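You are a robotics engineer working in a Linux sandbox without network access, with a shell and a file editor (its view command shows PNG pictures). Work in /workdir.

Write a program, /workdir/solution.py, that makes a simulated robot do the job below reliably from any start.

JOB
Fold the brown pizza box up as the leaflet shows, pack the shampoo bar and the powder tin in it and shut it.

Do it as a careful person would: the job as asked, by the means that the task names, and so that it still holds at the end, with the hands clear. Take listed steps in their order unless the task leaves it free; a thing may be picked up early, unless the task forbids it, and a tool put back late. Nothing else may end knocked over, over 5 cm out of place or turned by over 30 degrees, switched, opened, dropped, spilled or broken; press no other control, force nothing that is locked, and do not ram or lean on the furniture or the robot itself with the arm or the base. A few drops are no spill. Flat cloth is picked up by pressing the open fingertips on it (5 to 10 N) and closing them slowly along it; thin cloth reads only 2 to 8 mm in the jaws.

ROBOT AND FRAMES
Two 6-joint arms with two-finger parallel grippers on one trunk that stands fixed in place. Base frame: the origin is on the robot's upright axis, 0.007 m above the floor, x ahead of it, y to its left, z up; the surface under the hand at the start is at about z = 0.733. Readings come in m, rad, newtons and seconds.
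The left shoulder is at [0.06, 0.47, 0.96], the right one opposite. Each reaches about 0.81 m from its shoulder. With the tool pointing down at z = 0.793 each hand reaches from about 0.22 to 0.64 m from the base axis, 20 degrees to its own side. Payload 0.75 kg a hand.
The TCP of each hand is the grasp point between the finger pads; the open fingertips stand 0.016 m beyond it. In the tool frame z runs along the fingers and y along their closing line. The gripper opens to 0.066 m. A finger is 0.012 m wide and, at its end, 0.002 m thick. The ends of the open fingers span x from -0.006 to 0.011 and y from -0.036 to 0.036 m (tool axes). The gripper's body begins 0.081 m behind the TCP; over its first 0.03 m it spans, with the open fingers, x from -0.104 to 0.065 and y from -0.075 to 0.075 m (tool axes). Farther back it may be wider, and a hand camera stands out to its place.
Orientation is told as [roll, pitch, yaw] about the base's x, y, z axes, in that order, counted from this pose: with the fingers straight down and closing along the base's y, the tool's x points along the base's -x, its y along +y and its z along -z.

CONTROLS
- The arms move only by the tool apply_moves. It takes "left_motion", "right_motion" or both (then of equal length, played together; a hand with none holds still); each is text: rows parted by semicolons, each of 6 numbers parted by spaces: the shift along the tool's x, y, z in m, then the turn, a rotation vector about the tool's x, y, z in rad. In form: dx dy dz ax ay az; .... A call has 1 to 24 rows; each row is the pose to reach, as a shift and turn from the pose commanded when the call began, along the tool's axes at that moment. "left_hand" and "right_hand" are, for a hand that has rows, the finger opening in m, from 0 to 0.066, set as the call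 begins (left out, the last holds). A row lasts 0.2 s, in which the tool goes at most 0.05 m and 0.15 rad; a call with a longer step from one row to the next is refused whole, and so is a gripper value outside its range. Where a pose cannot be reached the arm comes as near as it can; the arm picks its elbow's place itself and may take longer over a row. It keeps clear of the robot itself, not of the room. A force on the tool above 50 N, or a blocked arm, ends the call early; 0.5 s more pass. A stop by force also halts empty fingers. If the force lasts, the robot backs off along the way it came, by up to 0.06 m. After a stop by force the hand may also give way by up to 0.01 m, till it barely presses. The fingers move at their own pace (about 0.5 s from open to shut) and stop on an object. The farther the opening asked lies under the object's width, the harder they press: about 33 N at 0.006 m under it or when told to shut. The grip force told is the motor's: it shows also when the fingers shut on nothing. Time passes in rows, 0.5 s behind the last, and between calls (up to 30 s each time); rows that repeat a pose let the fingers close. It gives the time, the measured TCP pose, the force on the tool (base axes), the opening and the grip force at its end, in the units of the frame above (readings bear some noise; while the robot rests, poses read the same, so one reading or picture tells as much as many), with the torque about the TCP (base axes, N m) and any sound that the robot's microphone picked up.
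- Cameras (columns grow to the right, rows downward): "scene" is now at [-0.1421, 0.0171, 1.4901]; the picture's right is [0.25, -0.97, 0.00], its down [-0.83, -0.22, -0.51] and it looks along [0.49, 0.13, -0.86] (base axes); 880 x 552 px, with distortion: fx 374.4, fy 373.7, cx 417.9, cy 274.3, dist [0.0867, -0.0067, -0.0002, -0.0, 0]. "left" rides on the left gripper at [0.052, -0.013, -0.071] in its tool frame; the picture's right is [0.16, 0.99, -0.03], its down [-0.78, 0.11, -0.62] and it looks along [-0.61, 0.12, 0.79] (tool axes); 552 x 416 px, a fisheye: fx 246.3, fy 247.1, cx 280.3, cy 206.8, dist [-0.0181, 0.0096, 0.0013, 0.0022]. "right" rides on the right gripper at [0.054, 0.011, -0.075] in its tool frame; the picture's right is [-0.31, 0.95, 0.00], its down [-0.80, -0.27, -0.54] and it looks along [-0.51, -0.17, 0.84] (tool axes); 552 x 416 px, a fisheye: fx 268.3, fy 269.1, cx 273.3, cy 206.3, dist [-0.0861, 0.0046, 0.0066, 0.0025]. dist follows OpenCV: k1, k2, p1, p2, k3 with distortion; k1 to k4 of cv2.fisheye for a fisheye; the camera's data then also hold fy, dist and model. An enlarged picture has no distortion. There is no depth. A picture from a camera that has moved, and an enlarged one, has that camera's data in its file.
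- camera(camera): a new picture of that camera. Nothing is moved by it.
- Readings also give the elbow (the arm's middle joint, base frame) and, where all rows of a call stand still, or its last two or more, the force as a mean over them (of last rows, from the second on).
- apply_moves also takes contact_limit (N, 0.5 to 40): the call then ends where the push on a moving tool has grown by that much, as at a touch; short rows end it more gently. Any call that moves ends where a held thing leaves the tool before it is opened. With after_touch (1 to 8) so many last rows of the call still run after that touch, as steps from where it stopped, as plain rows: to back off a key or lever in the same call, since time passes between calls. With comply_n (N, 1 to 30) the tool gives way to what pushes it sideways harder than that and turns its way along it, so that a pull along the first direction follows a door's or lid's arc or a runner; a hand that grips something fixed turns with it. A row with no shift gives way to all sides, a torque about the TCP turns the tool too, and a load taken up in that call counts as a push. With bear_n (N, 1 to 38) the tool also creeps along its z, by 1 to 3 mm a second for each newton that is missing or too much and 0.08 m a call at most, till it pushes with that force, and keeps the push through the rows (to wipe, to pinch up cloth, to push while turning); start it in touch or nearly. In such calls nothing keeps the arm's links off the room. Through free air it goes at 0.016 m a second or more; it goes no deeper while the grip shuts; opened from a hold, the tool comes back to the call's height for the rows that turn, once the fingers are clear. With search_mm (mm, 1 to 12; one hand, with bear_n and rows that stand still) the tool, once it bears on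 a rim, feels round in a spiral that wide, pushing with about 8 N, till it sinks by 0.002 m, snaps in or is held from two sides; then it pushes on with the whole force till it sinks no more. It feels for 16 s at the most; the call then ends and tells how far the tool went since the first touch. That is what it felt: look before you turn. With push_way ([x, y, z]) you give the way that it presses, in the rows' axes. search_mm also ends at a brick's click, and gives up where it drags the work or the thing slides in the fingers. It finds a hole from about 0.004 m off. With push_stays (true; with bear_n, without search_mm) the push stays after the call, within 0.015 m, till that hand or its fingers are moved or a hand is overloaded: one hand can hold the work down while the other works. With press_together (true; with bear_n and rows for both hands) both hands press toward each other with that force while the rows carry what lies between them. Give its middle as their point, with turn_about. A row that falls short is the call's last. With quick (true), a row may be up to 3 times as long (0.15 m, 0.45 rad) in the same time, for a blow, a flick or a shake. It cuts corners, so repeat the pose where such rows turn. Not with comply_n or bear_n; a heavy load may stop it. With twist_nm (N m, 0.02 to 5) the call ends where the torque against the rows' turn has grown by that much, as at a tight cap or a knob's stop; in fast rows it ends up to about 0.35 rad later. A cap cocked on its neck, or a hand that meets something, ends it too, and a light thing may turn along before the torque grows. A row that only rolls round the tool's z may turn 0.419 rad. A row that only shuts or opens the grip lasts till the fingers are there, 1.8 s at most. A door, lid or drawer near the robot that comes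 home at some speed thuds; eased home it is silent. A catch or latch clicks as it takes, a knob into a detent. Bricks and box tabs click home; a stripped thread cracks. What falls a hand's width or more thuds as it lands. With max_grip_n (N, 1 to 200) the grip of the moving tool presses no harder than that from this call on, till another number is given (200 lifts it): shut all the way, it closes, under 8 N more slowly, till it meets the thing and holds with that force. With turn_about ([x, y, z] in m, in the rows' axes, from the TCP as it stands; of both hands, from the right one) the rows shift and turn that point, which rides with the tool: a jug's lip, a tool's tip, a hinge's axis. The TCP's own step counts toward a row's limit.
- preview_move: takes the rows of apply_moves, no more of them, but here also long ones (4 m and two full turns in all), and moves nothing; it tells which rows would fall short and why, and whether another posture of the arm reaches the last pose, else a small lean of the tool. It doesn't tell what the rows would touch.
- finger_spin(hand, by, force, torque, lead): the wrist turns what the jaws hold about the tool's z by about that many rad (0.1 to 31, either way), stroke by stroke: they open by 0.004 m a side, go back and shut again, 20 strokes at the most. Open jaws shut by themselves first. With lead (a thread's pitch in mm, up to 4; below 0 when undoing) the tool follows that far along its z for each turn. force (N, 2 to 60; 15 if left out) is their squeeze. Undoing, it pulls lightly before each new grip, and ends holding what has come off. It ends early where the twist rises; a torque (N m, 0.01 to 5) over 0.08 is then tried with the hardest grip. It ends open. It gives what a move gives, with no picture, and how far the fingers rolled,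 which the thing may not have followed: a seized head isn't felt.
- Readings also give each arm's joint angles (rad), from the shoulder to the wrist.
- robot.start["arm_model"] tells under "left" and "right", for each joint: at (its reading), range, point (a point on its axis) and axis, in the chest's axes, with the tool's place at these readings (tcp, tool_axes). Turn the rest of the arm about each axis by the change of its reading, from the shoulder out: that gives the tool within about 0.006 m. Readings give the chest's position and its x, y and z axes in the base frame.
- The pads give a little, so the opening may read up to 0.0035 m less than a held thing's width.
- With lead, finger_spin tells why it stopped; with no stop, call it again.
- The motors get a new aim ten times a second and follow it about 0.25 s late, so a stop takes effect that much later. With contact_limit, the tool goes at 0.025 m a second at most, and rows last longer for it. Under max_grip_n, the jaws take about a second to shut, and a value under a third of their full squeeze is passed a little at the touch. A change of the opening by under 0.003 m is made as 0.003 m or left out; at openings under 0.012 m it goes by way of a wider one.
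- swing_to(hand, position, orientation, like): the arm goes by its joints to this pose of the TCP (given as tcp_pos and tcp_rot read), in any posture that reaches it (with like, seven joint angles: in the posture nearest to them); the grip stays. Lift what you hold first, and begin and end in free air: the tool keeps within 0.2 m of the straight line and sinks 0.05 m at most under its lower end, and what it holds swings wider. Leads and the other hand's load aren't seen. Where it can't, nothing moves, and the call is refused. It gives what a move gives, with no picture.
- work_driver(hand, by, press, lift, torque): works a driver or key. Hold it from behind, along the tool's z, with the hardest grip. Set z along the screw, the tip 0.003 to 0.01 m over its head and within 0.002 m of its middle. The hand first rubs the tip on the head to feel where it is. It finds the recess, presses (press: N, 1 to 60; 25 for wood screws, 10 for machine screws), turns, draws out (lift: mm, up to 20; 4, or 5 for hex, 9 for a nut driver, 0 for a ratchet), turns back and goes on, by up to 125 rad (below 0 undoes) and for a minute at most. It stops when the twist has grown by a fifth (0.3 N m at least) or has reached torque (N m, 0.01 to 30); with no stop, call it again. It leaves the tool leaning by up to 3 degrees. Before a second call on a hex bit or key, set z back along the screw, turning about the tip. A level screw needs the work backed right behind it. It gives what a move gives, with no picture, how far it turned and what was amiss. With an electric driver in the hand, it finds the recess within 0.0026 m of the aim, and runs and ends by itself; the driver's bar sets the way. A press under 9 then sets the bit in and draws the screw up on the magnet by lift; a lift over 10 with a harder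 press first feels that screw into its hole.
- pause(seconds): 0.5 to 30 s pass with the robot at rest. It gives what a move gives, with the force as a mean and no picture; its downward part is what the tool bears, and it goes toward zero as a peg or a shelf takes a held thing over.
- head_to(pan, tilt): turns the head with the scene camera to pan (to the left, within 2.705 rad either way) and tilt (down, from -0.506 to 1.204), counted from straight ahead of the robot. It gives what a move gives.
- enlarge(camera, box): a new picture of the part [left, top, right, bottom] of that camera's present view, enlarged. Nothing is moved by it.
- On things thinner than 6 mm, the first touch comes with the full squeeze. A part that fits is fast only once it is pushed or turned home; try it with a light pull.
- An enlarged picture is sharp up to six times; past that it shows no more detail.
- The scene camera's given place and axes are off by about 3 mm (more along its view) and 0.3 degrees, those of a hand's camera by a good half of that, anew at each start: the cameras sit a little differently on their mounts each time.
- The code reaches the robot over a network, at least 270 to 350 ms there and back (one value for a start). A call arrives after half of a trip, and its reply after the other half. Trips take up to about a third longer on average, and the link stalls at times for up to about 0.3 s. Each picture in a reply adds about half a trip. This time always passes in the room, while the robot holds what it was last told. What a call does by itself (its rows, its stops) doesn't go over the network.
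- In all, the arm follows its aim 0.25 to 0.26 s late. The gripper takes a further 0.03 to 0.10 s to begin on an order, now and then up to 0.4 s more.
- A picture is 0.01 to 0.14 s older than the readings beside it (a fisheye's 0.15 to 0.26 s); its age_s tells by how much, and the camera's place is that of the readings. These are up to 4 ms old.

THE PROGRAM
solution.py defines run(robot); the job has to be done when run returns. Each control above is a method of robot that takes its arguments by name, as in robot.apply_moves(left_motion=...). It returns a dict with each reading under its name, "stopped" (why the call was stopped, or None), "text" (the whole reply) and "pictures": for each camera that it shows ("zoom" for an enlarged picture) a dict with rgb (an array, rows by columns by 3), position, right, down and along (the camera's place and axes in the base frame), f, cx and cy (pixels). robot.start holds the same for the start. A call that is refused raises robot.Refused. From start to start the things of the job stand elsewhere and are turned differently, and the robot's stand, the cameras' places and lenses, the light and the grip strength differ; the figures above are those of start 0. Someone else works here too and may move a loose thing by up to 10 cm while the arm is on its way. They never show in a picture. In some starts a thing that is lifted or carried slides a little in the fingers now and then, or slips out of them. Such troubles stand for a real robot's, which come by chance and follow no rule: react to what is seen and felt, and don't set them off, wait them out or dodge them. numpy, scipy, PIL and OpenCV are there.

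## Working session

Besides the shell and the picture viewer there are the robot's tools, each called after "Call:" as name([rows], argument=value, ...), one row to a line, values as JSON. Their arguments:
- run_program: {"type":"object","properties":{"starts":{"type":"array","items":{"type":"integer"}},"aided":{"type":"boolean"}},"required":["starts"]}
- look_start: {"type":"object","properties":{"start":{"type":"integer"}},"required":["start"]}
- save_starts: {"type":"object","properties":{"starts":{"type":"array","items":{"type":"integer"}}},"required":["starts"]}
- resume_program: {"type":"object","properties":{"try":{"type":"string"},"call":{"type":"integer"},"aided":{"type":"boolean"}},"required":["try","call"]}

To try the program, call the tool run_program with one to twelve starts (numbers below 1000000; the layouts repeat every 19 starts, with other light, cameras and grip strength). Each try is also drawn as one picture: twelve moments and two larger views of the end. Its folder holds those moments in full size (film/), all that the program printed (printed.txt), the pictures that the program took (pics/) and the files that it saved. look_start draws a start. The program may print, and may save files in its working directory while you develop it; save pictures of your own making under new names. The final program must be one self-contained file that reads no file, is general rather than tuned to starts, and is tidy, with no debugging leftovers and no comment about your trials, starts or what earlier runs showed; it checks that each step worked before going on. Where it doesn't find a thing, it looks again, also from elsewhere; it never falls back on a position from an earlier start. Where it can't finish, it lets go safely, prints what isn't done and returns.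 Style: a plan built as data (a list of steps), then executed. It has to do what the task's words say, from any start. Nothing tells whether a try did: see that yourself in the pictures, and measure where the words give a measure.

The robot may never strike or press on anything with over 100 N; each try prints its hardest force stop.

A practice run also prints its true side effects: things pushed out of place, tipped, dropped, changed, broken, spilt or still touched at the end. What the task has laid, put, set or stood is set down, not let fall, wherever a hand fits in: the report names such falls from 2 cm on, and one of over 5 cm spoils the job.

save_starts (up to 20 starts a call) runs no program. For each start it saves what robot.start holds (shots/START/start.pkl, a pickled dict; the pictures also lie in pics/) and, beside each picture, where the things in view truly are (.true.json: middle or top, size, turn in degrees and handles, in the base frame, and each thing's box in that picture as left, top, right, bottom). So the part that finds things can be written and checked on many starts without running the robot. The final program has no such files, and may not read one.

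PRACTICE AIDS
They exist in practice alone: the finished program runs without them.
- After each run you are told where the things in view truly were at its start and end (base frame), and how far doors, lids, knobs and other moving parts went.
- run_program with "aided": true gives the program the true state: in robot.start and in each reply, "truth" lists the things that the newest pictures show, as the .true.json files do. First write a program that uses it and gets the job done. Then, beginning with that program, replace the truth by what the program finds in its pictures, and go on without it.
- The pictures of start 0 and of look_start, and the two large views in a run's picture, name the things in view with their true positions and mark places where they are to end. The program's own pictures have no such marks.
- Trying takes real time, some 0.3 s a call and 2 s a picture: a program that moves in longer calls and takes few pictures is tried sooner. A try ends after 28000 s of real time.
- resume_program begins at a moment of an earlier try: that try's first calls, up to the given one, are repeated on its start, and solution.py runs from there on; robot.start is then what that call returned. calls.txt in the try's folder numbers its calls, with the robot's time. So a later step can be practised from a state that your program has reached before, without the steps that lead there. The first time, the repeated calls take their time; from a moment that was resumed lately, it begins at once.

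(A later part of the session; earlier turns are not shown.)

View /workdir/v/sc0.jpg

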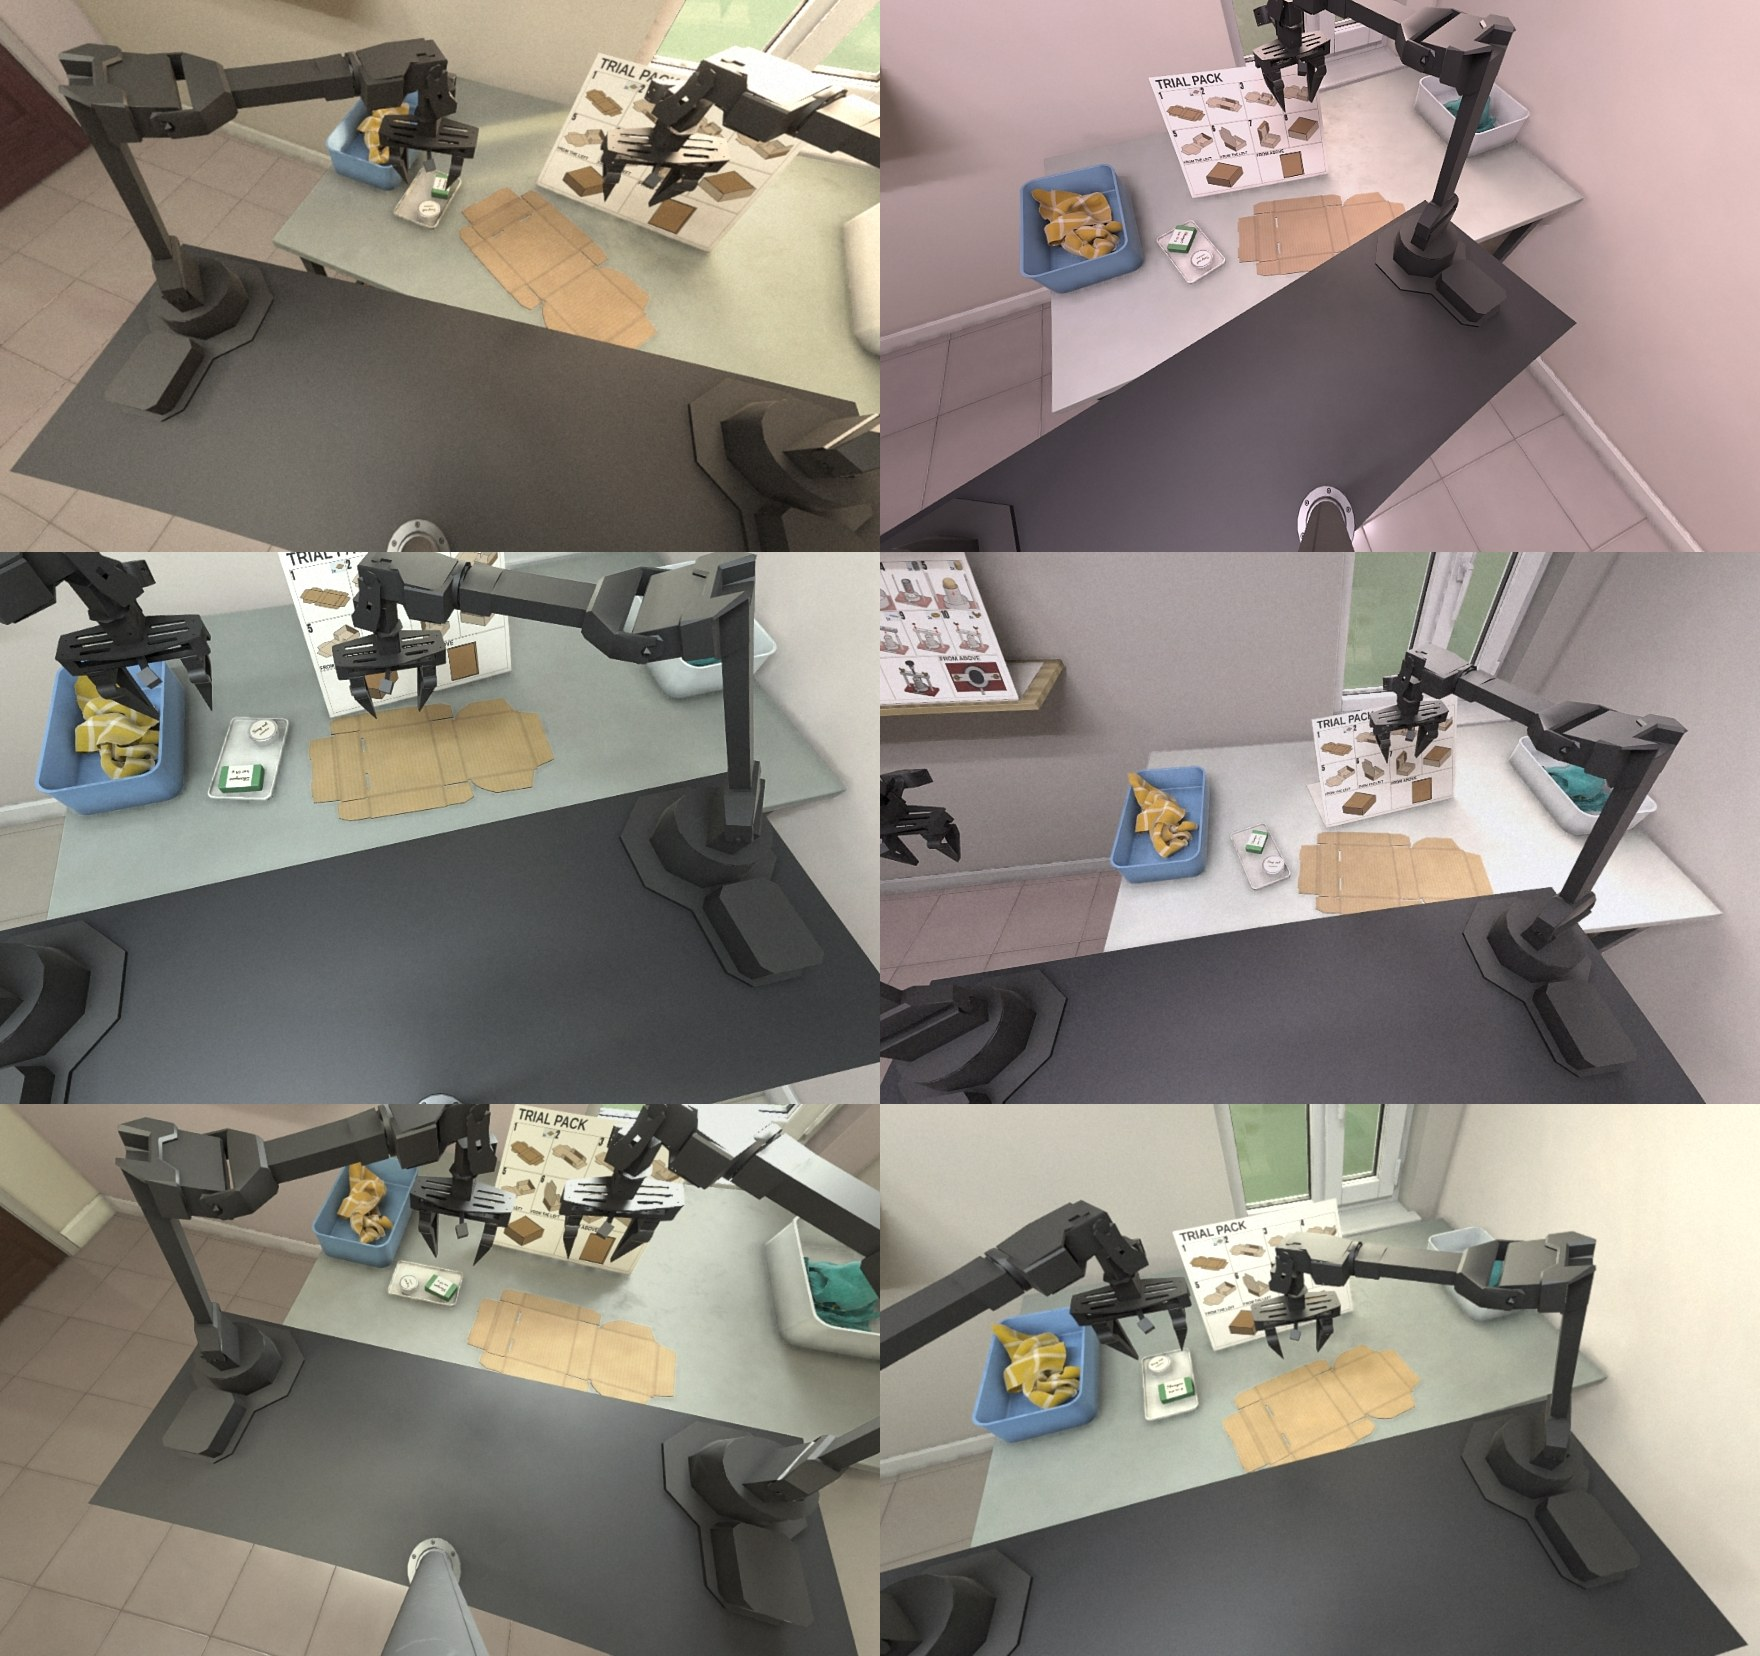

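View /workdir/v/sc6.jpg

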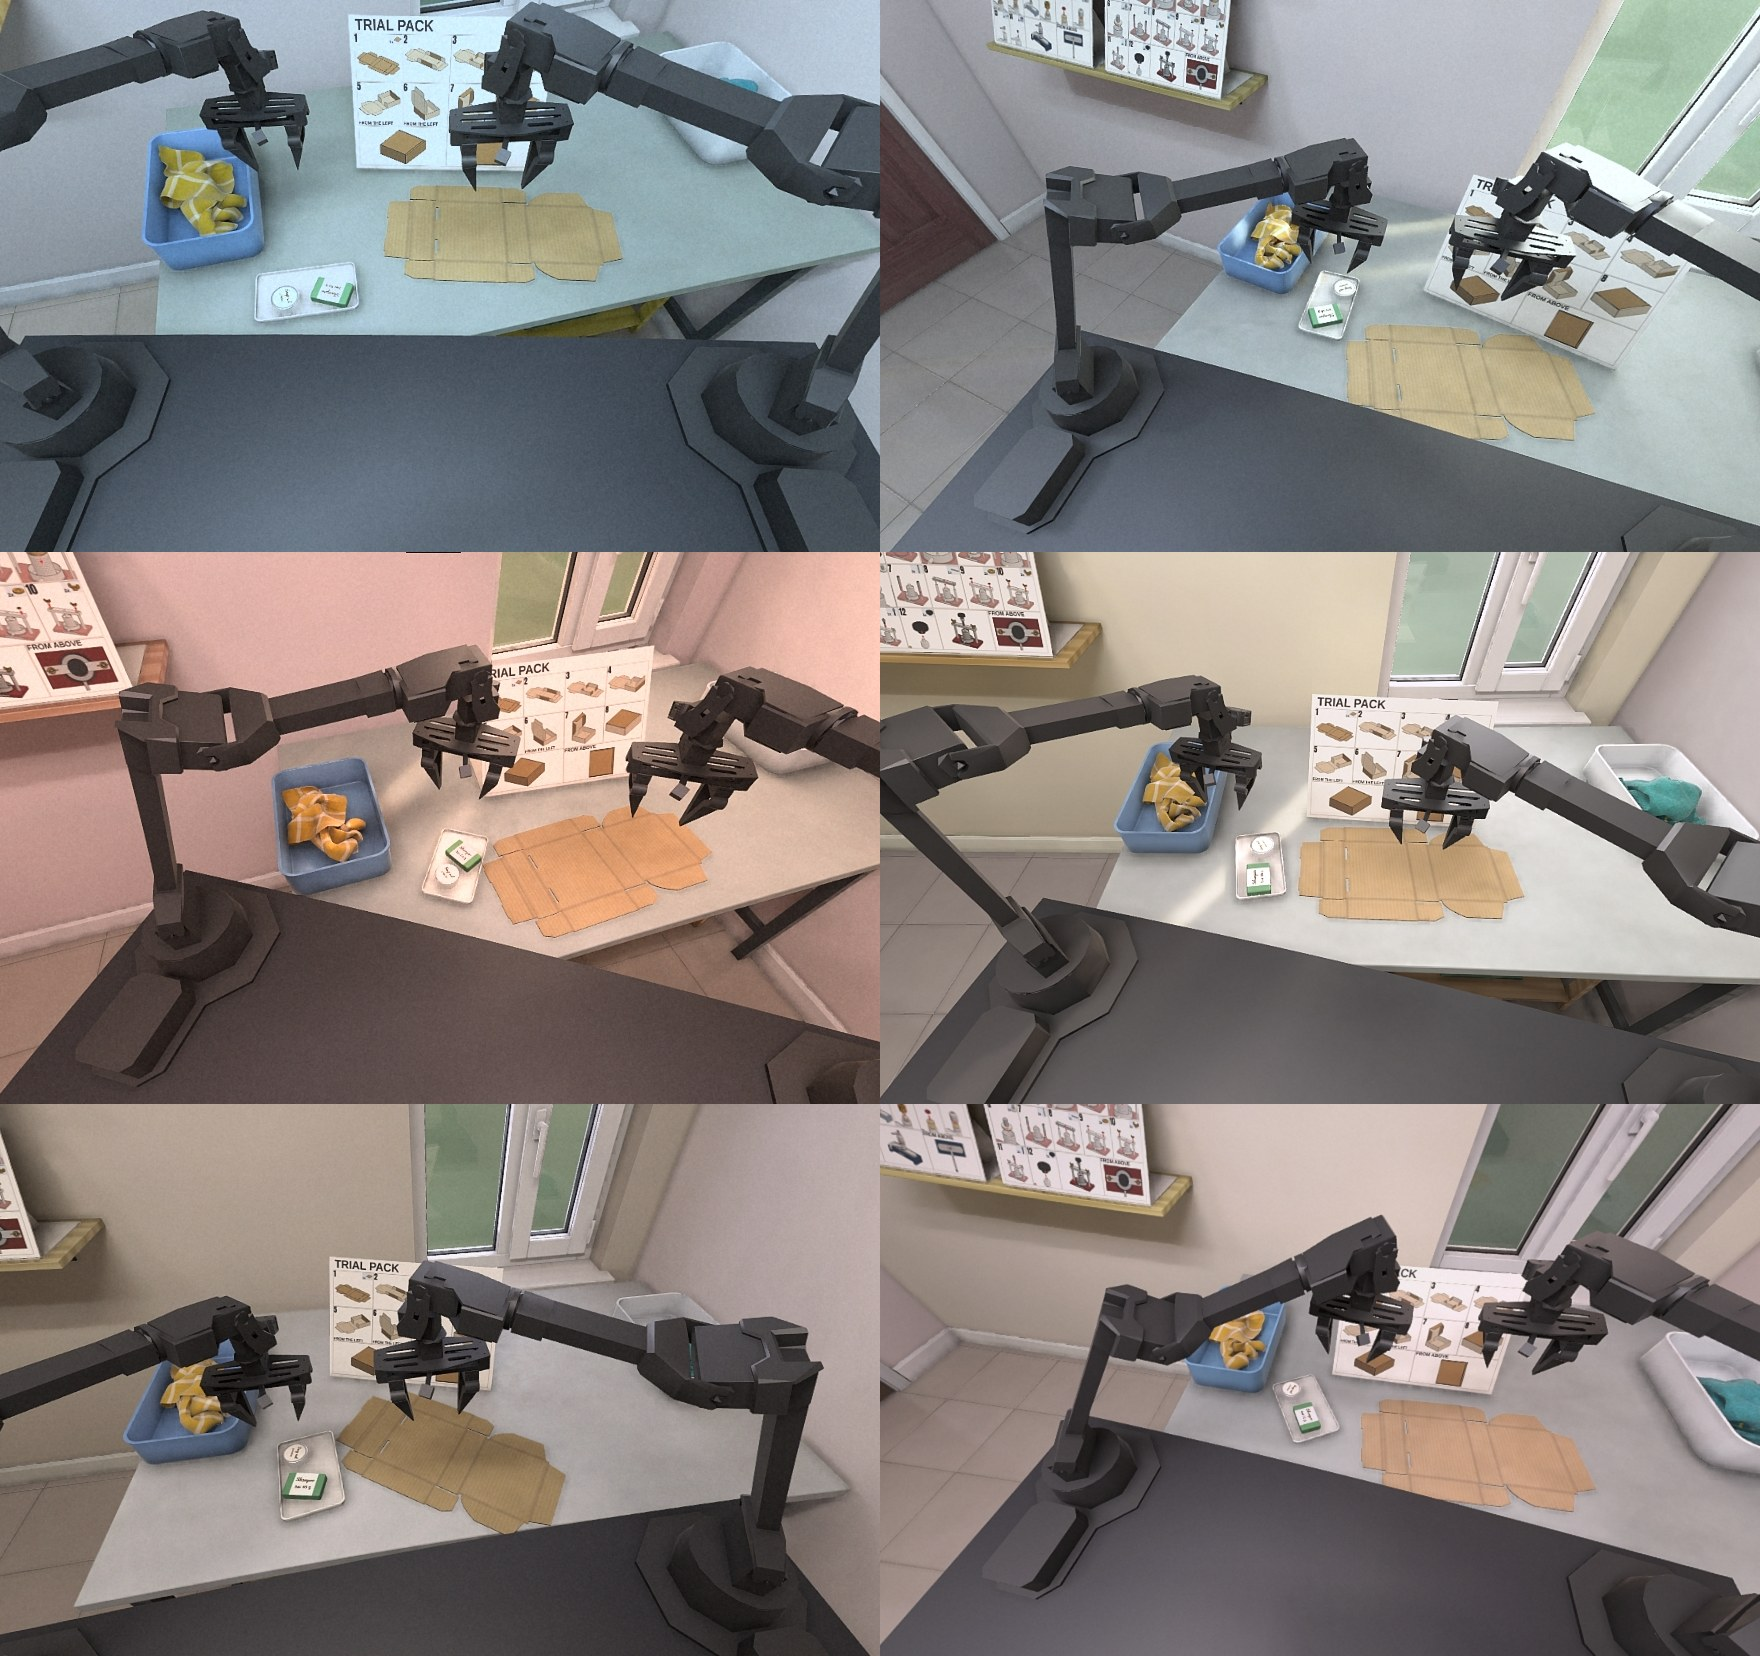

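View /workdir/v/sc12.jpg

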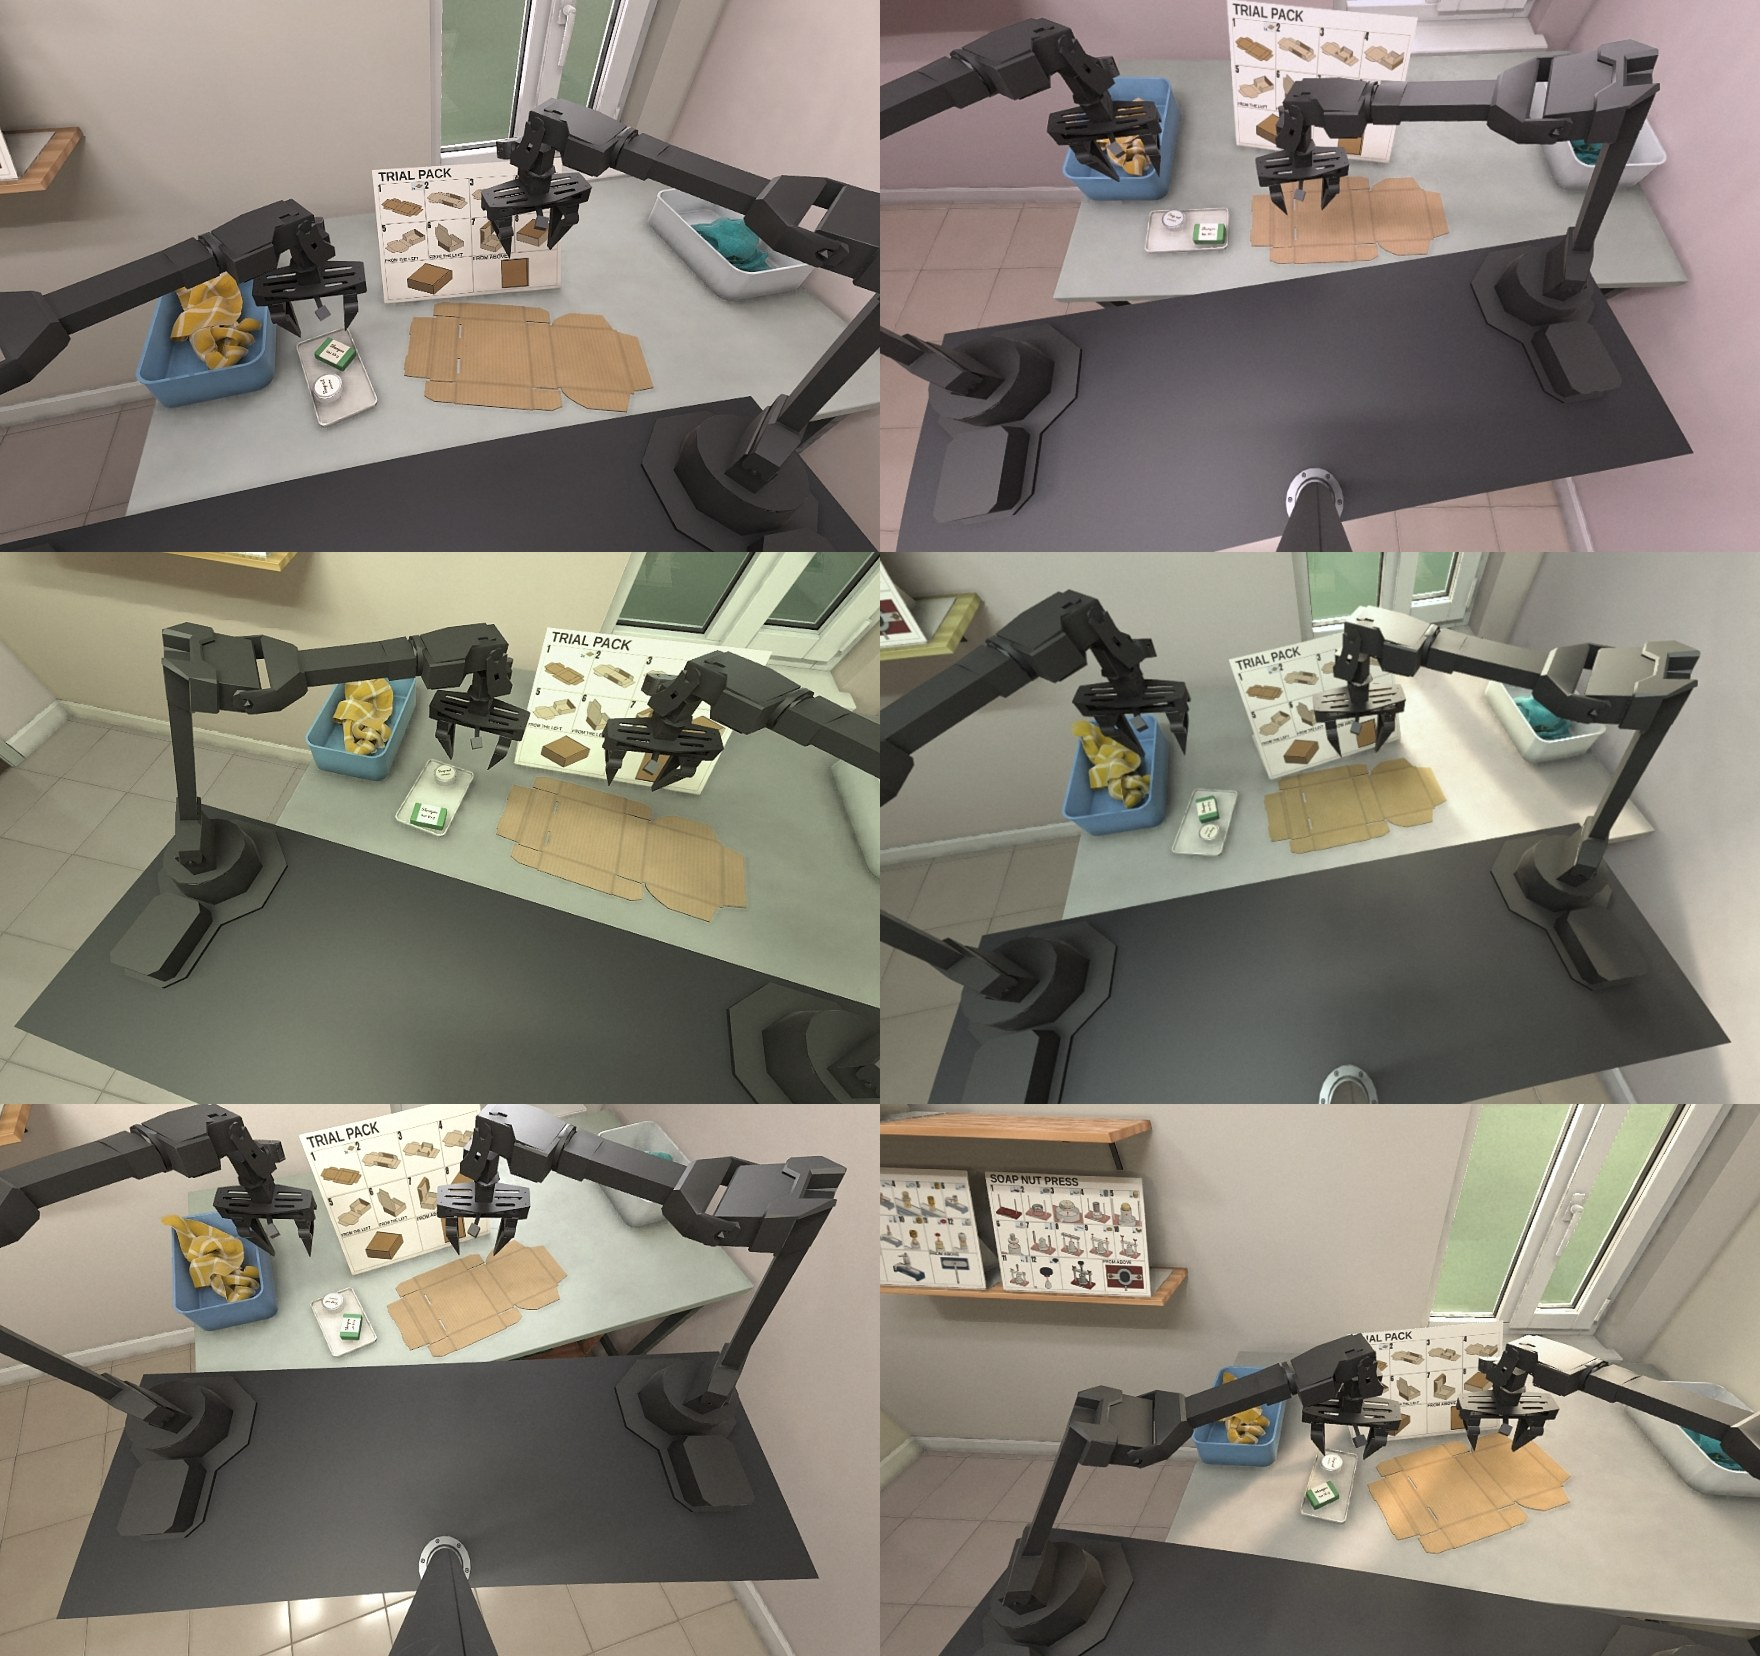

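```bash
cd /workdir && cat > tab.py <<'E'
import json,pickle,numpy as np
for i in range(19):
    T={}
    for c in ('scene','left','right'):
        for t in json.load(open(f'shots/{i}/pics/000_{c}.true.json'))['things']: T[t['name']]=t
    s=pickle.load(open(f'shots/{i}/start.pkl','rb'))
    b=T['brown pizza box']
    print(i,b['centre'],b['size'],b['yaw'],'bar',T['shampoo bar']['centre'],T['shampoo bar']['size'],T['shampoo bar']['yaw'],'tin',T['powder tin']['centre'],T['powder tin']['size'][::2],'cam',s['pictures']['scene']['position'].round(2),s['pictures']['scene']['f'])
    if i==0:
        print(list(T)); 
        for k in T:
            if 'front' in k or 'roll' in k: print(T[k])
E
python tab.py
cat > solution.py <<'E'
import numpy as np
def run(robot):
    rows=';'.join(f'{0.01*k} {-0.04*k} {-0.01*k} 0 0 0' for k in range(1,9))
    rowsl=';'.join(f'{0.01*k} {0.04*k} {-0.01*k} 0 0 0' for k in range(1,9))
    r=robot.apply_moves(right_motion=rows,left_motion=rowsl)
    print(r['text'], list(r['pictures']))
    r=robot.camera(camera='scene')
    print(r['text'])
    print(r.get('truth'))
    r=robot.enlarge(camera='scene',box=[340,5,545,180])
    print(r['text'],{k:(v if k!='rgb' else v.shape) for k,v in r['pictures']['zoom'].items()})
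    for b in ([345,25,455,130],[440,25,550,130],[345,110,545,180],[375,170,635,300],[375,170,505,300],[505,170,635,300]):
        r=robot.enlarge(camera='scene',box=b)
E
```

```text
0 [0.433, -0.114, 0.735] [0.163, 0.153, 0.003] 138.0 bar [0.553, 0.135, 0.748] [0.067, 0.044, 0.021] -179.0 tin [0.465, 0.15, 0.747] [0.058, 0.02] cam [-0.14  0.02  1.49] 374.4
['brown pizza box', 'shampoo bar', 'brown pizza box inside', 'powder tin', 'brown pizza box back wall', 'brown pizza box lid', 'brown pizza box left back ear', 'brown pizza box right front ear', 'brown pizza box right back ear', 'brown pizza box left lid wing', 'brown pizza box right lid wing', 'brown pizza box right side', 'brown pizza box left side', 'brown pizza box lid flap', 'goods tray', 'brown pizza box front wall']
{'name': 'brown pizza box right front ear', 'centre': [0.422, 0.033, 0.735], 'handles': [[0.44, 0.047, 0.735]], 'moves': 'turns', 'axis': [0.75, -0.66, 0.0], 'pivot': [0.402, 0.012, 0.735], 'now': -0.0, 'shut_open': [90.0, 0.0], 'box': [415, 84, 454, 131]}
{'name': 'brown pizza box front wall', 'centre': [0.5, -0.038, 0.735], 'moves': 'turns', 'axis': [0.75, -0.66, 0.0], 'pivot': [0.483, -0.056, 0.735], 'now': -0.0, 'shut_open': [90.0, 0.0], 'box': [360, 102, 445, 197]}
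1 [0.339, -0.315, 0.747] [0.163, 0.153, 0.003] 152.0 bar [0.501, -0.033, 0.759] [0.078, 0.052, 0.019] 137.0 tin [0.408, -0.048, 0.759] [0.056, 0.019] cam [-0.15 -0.04  1.49] 326.0
2 [0.41, -0.067, 0.741] [0.163, 0.153, 0.003] 177.0 bar [0.423, 0.24, 0.754] [0.075, 0.05, 0.022] 81.0 tin [0.528, 0.192, 0.752] [0.059, 0.019] cam [-0.14 -0.02  1.49] 448.1
3 [0.338, -0.251, 0.735] [0.163, 0.153, 0.003] 169.0 bar [0.469, 0.029, 0.747] [0.067, 0.045, 0.019] -21.0 tin [0.381, -0.008, 0.746] [0.059, 0.019] cam [-0.13 -0.01  1.5 ] 343.6
4 [0.344, -0.149, 0.746] [0.163, 0.153, 0.003] 175.0 bar [0.433, 0.139, 0.759] [0.077, 0.052, 0.02] 73.0 tin [0.422, 0.228, 0.759] [0.052, 0.02] cam [-0.15  0.01  1.48] 326.4
5 [0.338, -0.111, 0.741] [0.163, 0.153, 0.003] -166.0 bar [0.477, 0.174, 0.753] [0.077, 0.051, 0.019] -84.0 tin [0.567, 0.211, 0.753] [0.056, 0.019] cam [-0.14 -0.02  1.5 ] 372.5
6 [0.471, -0.109, 0.74] [0.163, 0.153, 0.003] 178.0 bar [0.306, 0.166, 0.753] [0.072, 0.048, 0.019] 76.0 tin [0.29, 0.252, 0.753] [0.053, 0.019] cam [-0.14  0.    1.49] 446.0
7 [0.335, -0.117, 0.737] [0.163, 0.153, 0.003] -166.0 bar [0.417, 0.14, 0.749] [0.076, 0.051, 0.019] 120.0 tin [0.512, 0.115, 0.749] [0.059, 0.019] cam [-0.13  0.02  1.5 ] 379.4
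8 [0.43, -0.122, 0.743] [0.163, 0.153, 0.003] -145.0 bar [0.397, 0.113, 0.755] [0.07, 0.046, 0.019] -121.0 tin [0.334, 0.134, 0.756] [0.052, 0.02] cam [-0.13  0.02  1.5 ] 410.0
9 [0.453, -0.006, 0.744] [0.163, 0.153, 0.003] -168.0 bar [0.356, 0.249, 0.757] [0.078, 0.052, 0.02] 20.0 tin [0.446, 0.269, 0.757] [0.056, 0.02] cam [-0.13  0.02  1.51] 405.2
10 [0.449, -0.085, 0.748] [0.163, 0.153, 0.003] 144.0 bar [0.378, 0.162, 0.76] [0.075, 0.05, 0.019] -104.0 tin [0.457, 0.185, 0.76] [0.051, 0.02] cam [-0.13 -0.01  1.51] 417.6
11 [0.347, -0.2, 0.75] [0.163, 0.153, 0.003] -172.0 bar [0.338, 0.121, 0.763] [0.076, 0.051, 0.02] -148.0 tin [0.41, 0.182, 0.763] [0.053, 0.021] cam [-0.13  0.02  1.5 ] 344.8
12 [0.406, -0.24, 0.737] [0.163, 0.153, 0.003] 165.0 bar [0.451, 0.083, 0.749] [0.071, 0.047, 0.019] -129.0 tin [0.372, 0.098, 0.751] [0.055, 0.022] cam [-0.13 -0.02  1.51] 447.8
13 [0.384, -0.126, 0.735] [0.163, 0.153, 0.003] 172.0 bar [0.375, 0.154, 0.748] [0.071, 0.047, 0.021] -99.0 tin [0.428, 0.234, 0.746] [0.055, 0.019] cam [-0.15 -0.01  1.48] 354.4
14 [0.416, -0.165, 0.749] [0.163, 0.153, 0.003] 177.0 bar [0.34, 0.171, 0.762] [0.075, 0.05, 0.021] -86.0 tin [0.467, 0.171, 0.762] [0.055, 0.021] cam [-0.14  0.02  1.49] 392.6
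15 [0.413, -0.088, 0.733] [0.163, 0.153, 0.003] -178.0 bar [0.458, 0.24, 0.745] [0.071, 0.047, 0.019] 7.0 tin [0.378, 0.234, 0.746] [0.051, 0.021] cam [-0.14 -0.01  1.49] 339.8
16 [0.402, -0.064, 0.751] [0.163, 0.153, 0.003] -156.0 bar [0.327, 0.215, 0.762] [0.068, 0.045, 0.018] -5.0 tin [0.401, 0.265, 0.763] [0.055, 0.02] cam [-0.15 -0.    1.48] 326.8
17 [0.448, -0.227, 0.737] [0.163, 0.153, 0.003] -152.0 bar [0.377, 0.07, 0.75] [0.068, 0.046, 0.021] -54.0 tin [0.473, 0.06, 0.749] [0.056, 0.019] cam [-0.12  0.01  1.51] 368.0
18 [0.345, -0.057, 0.734] [0.163, 0.153, 0.003] -154.0 bar [0.298, 0.353, 0.747] [0.069, 0.046, 0.021] -17.0 tin [0.415, 0.307, 0.747] [0.059, 0.021] cam [-0.15  0.03  1.49] 442.3
```

Call:
run_program(starts=[6], aided=true)

```text
start 6: the program ran to its end; ended at 7 s after 9 calls; force stops 0; side effects: none; picture: runs/002_start6/film.png
truly, at the start (base frame, m): brown pizza box middle [0.471, -0.109, 0.74], turned 178.0 degrees; shampoo bar middle [0.306, 0.166, 0.753], turned 76.0 degrees; brown pizza box inside top [0.471, -0.111, 0.742], turned 178.0 degrees; powder tin middle [0.29, 0.252, 0.753], turned -161.0 degrees; goods tray middle [0.312, 0.216, 0.745], turned 10.0 degrees; brown pizza box right side middle [0.366, -0.105, 0.74], turned to -0.0 degrees (shut 90.0, open 0.0); brown pizza box inner wall middle [0.477, 0.046, 0.74], turned to 0.0 degrees (shut 90.0, open 0.0); brown pizza box right back ear middle [0.362, -0.205, 0.74], turned to 0.0 degrees (shut 90.0, open 0.0); laundry tub middle [0.526, 0.444, 0.783], turned -75.0 degrees; brown pizza box right front ear middle [0.37, -0.003, 0.74], turned to -0.0 degrees (shut 90.0, open 0.0); brown pizza box wall top middle [0.476, 0.019, 0.74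], turned to -0.0 degrees (shut 90.0, open 0.0); checked towel middle [0.545, 0.469, 0.767], its own corners [[0.47, 0.434, 0.744], [0.537, 0.375, 0.759], [0.641, 0.568, 0.809], [0.504, 0.409, 0.788]], 18% lying open; brown pizza box back wall middle [0.468, -0.21, 0.74], turned to -0.0 degrees (shut 90.0, open 0.0); brown pizza box front wall middle [0.475, -0.009, 0.74], turned to -0.0 degrees (shut 90.0, open 0.0); brown pizza box right lid wing middle [0.369, -0.305, 0.74], turned to 0.0 degrees (shut 90.0, open 0.0); brown pizza box lid middle [0.464, -0.305, 0.74], turned to 0.0 degrees (shut 90.0, open 0.0)
truly, at the end (base frame, m): brown pizza box middle [0.471, -0.109, 0.74], turned 178.0 degrees; shampoo bar middle [0.306, 0.166, 0.753], turned 76.0 degrees; brown pizza box inside top [0.471, -0.111, 0.742], turned 178.0 degrees; powder tin middle [0.29, 0.252, 0.753], turned -161.0 degrees; checked towel middle [0.545, 0.469, 0.767], its own corners [[0.47, 0.434, 0.744], [0.537, 0.375, 0.759], [0.641, 0.568, 0.809], [0.504, 0.409, 0.788]], 18% lying open; laundry tub middle [0.526, 0.444, 0.783], turned -75.0 degrees; brown pizza box right lid wing middle [0.369, -0.305, 0.74], turned to 0.0 degrees (shut 90.0, open 0.0); brown pizza box lid flap middle [0.46, -0.396, 0.74], turned to 0.0 degrees (shut 90.0, open 0.0); brown pizza box lid middle [0.464, -0.305, 0.74], turned to 0.0 degrees (shut 90.0, open 0.0)
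truly, parts that move: brown pizza box right side turns from 90 (shut) to 0 (open) degrees: -0 at the start, -0 to -0 on the way, -0 at the end; brown pizza box inner wall turns from 90 (shut) to 0 (open) degrees: 0 at the start, 0 to 0 on the way, 0 at the end; brown pizza box right back ear turns from 90 (shut) to 0 (open) degrees: 0 at the start, 0 to 0 on the way, 0 at the end; brown pizza box right front ear turns from 90 (shut) to 0 (open) degrees: -0 at the start, -0 to -0 on the way, -0 at the end; brown pizza box wall top turns from 90 (shut) to 0 (open) degrees: -0 at the start, -0 to -0 on the way, -0 at the end; brown pizza box back wall turns from 90 (shut) to 0 (open) degrees: -0 at the start, -0 to -0 on the way, -0 at the end; brown pizza box front wall turns from 90 (shut) to 0 (open) degrees: -0 at the start, -0 to -0 on the way, -0 at the end; brown pizza box right lid wing turns from 90 (shut) to 0 (open) degrees: 0 at the start, 0 to 0 on the way, 0 at the end
.2591, -0.4315, 1.1158]
right_tcp_rot: [-0.004, 0.009, 0.004]
right_contact_force: [3.0, 0.6, 2.6]
right_moment: [0.05, -0.05, -0.12]
right_gripper_width: 0.066
right_gripper_force: 0.0
right_joint angles: [0.194, -0.49, 0.0, 1.85, -0.002, 1.792, 0.188]
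right_elbow: [-0.0269, -0.4868, 1.253]
left joints allow a turn about the tool's z of: [2.618, -3.316]
right joints allow a turn about the tool's z of: [2.793, -3.142]
chest position: [0.0, 0.0001, 0.9601]
chest axes: [[1.0, 0.0, 0.0], [0.0, 1.0, 0.0], [0.0, 0.0, 1.0]]
head pan, tilt: [0.009, 0.991] []
taken
[{'name': 'brown pizza box', 'centre': [0.471, -0.109, 0.74], 'size': [0.163, 0.153, 0.003], 'yaw': 178.0, 'tilt': 0, 'foot_top_z': [0.739, 0.742]}, {'name': 'shampoo bar', 'centre': [0.306, 0.166, 0.753], 'size': [0.072, 0.048, 0.019], 'yaw': 76.0, 'tilt': 0, 'foot_top_z': [0.743, 0.762]}, {'name': 'brown pizza box inside', 'top': [0.471, -0.111, 0.742], 'size': [0.136, 0.116], 'yaw': 178.0}, {'name': 'powder tin', 'centre': [0.29, 0.252, 0.753], 'size': [0.053, 0.053, 0.019], 'yaw': -161.0, 'tilt': 0, 'foot_top_z': [0.743, 0.762]}, {'name': 'checked towel', 'centre': [0.545, 0.469, 0.767], 'corners': [[0.428, 0.434, 0.755], [0.47, 0.381, 0.755], [0.656, 0.461, 0.746], [0.641, 0.568, 0.809]], 'top_z': 0.809, 'own_corners': [[0.47, 0.434, 0.744], [0.537, 0.375, 0.759], [0.641, 0.568, 0.809], [0.504, 0.409, 0.788]], 'lies_open': 0.18}, {'name': 'laundry tub', 'centre': [0.526, 0.444, 0.783], 'size': [0.19, 0.308, 0.088], 'yaw': -75.0, 'tilt': 0, 'foot_top_z': [0.739, 0.827]}, {'name': 'brown pizza box right lid wing', 'centre': [0.369, -0.305, 0.74], 'handles': [[0.354, -0.315, 0.74]], 'moves': 'turns', 'axis': [0.04, 1.0, 0.0], 'pivot': [0.387, -0.303, 0.74], 'now': 0.0, 'shut_open': [90.0, 0.0]}, {'name': 'brown pizza box lid flap', 'centre': [0.46, -0.396, 0.74], 'handles': [[0.46, -0.409, 0.74]], 'moves': 'turns', 'axis': [-1.0, 0.04, 0.0], 'pivot': [0.461, -0.377, 0.74], 'now': 0.0, 'shut_open': [90.0, 0.0]}, {'name': 'brown pizza box lid', 'centre': [0.464, -0.305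, 0.74], 'moves': 'turns', 'axis': [-1.0, 0.04, 0.0], 'pivot': [0.467, -0.234, 0.74], 'now': 0.0, 'shut_open': [90.0, 0.0]}]
3.28 times; it has an f, cx and cy of its own {'position': array([-1.3690e-01,  6.0000e-04,  1.4934e+00]), 'right': array([ 0.0088, -1.    ,  0.    ]), 'down': array([-0.8369, -0.0074, -0.5473]), 'along': array([ 0.5473,  0.0048, -0.8369]), 'f': 1463.2, 'cx': 349.8, 'cy': 872.2, 'age_s': 0.092, 'rgb': (548, 880, 3)}
```

```bash
cd /workdir && ls -R runs | head -60; cat runs/002_start6/calls.txt; head -30 runs/002_start6/printed.txt | cut -c1-200
```

```text
runs:
002_start6

runs/002_start6:
calls.txt
film
film.png
pics
printed.txt
solution.py

runs/002_start6/film:
00_0s.png
01_0s.png
02_0s.png
03_3s.png
04_3s.png
05_3s.png
06_3s.png
07_3s.png
08_3s.png
09_7s.png
10_7s.png
11_7s.png

runs/002_start6/pics:
000_left.json
000_left.png
000_right.json
000_right.png
000_scene.json
000_scene.png
002_scene.json
002_scene.png
003_zoom.json
003_zoom.png
004_zoom.json
004_zoom.png
005_zoom.json
005_zoom.png
006_zoom.json
006_zoom.png
007_zoom.json
007_zoom.png
008_zoom.json
008_zoom.png
009_zoom.json
009_zoom.png
1 2.3 s apply_moves
2 2.7 s camera
3 3.2 s enlarge
4 3.8 s enlarge
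5 4.3 s enlarge
6 4.9 s enlarge
7 5.5 s enlarge
8 6.0 s enlarge
9 6.5 s enlarge
time_s: 2.3
left_tcp_pos: [0.3561, 0.5585, 1.043]
left_tcp_rot: [-0.009, 0.035, 0.0]
left_contact_force: [1.0, -0.8, -3.2]
left_moment: [0.02, -0.05, 0.09]
left_gripper_width: 0.066
left_gripper_force: 0.0
left_joint angles: [-0.29, -0.138, 0.0, 1.785, -0.002, 1.532, -0.29]
left_elbow: [0.0769, 0.4751, 1.265]
right_tcp_pos: [0.2591, -0.4315, 1.1158]
right_tcp_rot: [-0.004, 0.009, 0.004]
right_contact_force: [3.0, 0.6, 2.6]
right_moment: [0.05, -0.05, -0.12]
right_gripper_width: 0.066
right_gripper_force: 0.0
right_joint angles: [0.194, -0.49, 0.0, 1.85, -0.002, 1.792, 0.188]
right_elbow: [-0.0269, -0.4868, 1.253]
left joints allow a turn about the tool's z of: [2.618, -3.316]
right joints allow a turn about the tool's z of: [2.793, -3.142]
chest position: [0.0, 0.0001, 0.9601]
chest axes: [[1.0, 0.0, 0.0], [0.0, 1.0, 0.0], [0.0, 0.0, 1.0]]
head pan, tilt: [0.009, 0.991] []
taken
[{'name': 'brown pizza box', 'centre': [0.471, -0.109, 0.74], 'size': [0.163, 0.153, 0.003], 'yaw': 178.0, 'tilt': 0, 'foot_top_z': [0.739, 0.742]}, {'name': 'shampoo bar', 'centre': [0.306, 0.166, 0.
3.28 times; it has an f, cx and cy of its own {'position': array([-1.3690e-01,  6.0000e-04,  1.4934e+00]), 'right': array([ 0.0088, -1.    ,  0.    ]), 'down': array([-0.8369, -0.0074, -0.5473]), 'alo
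```

```bash
cd /workdir && python -c "
from PIL import Image
p='runs/002_start6/pics/'
a,b=Image.open(p+'004_zoom.png'),Image.open(p+'005_zoom.png')
print(a.size,b.size)
W=Image.new('RGB',(a.width+b.width,a.height));W.paste(a,(0,0));W.paste(b,(a.width,0));W.save('v/a.png')
a,b=Image.open(p+'008_zoom.png'),Image.open(p+'009_zoom.png')
W=Image.new('RGB',(a.width+b.width,a.height));W.paste(a,(0,0));W.paste(b,(a.width,0));W.save('v/b.png')
"
```

```text
(880, 548) (880, 548)
```

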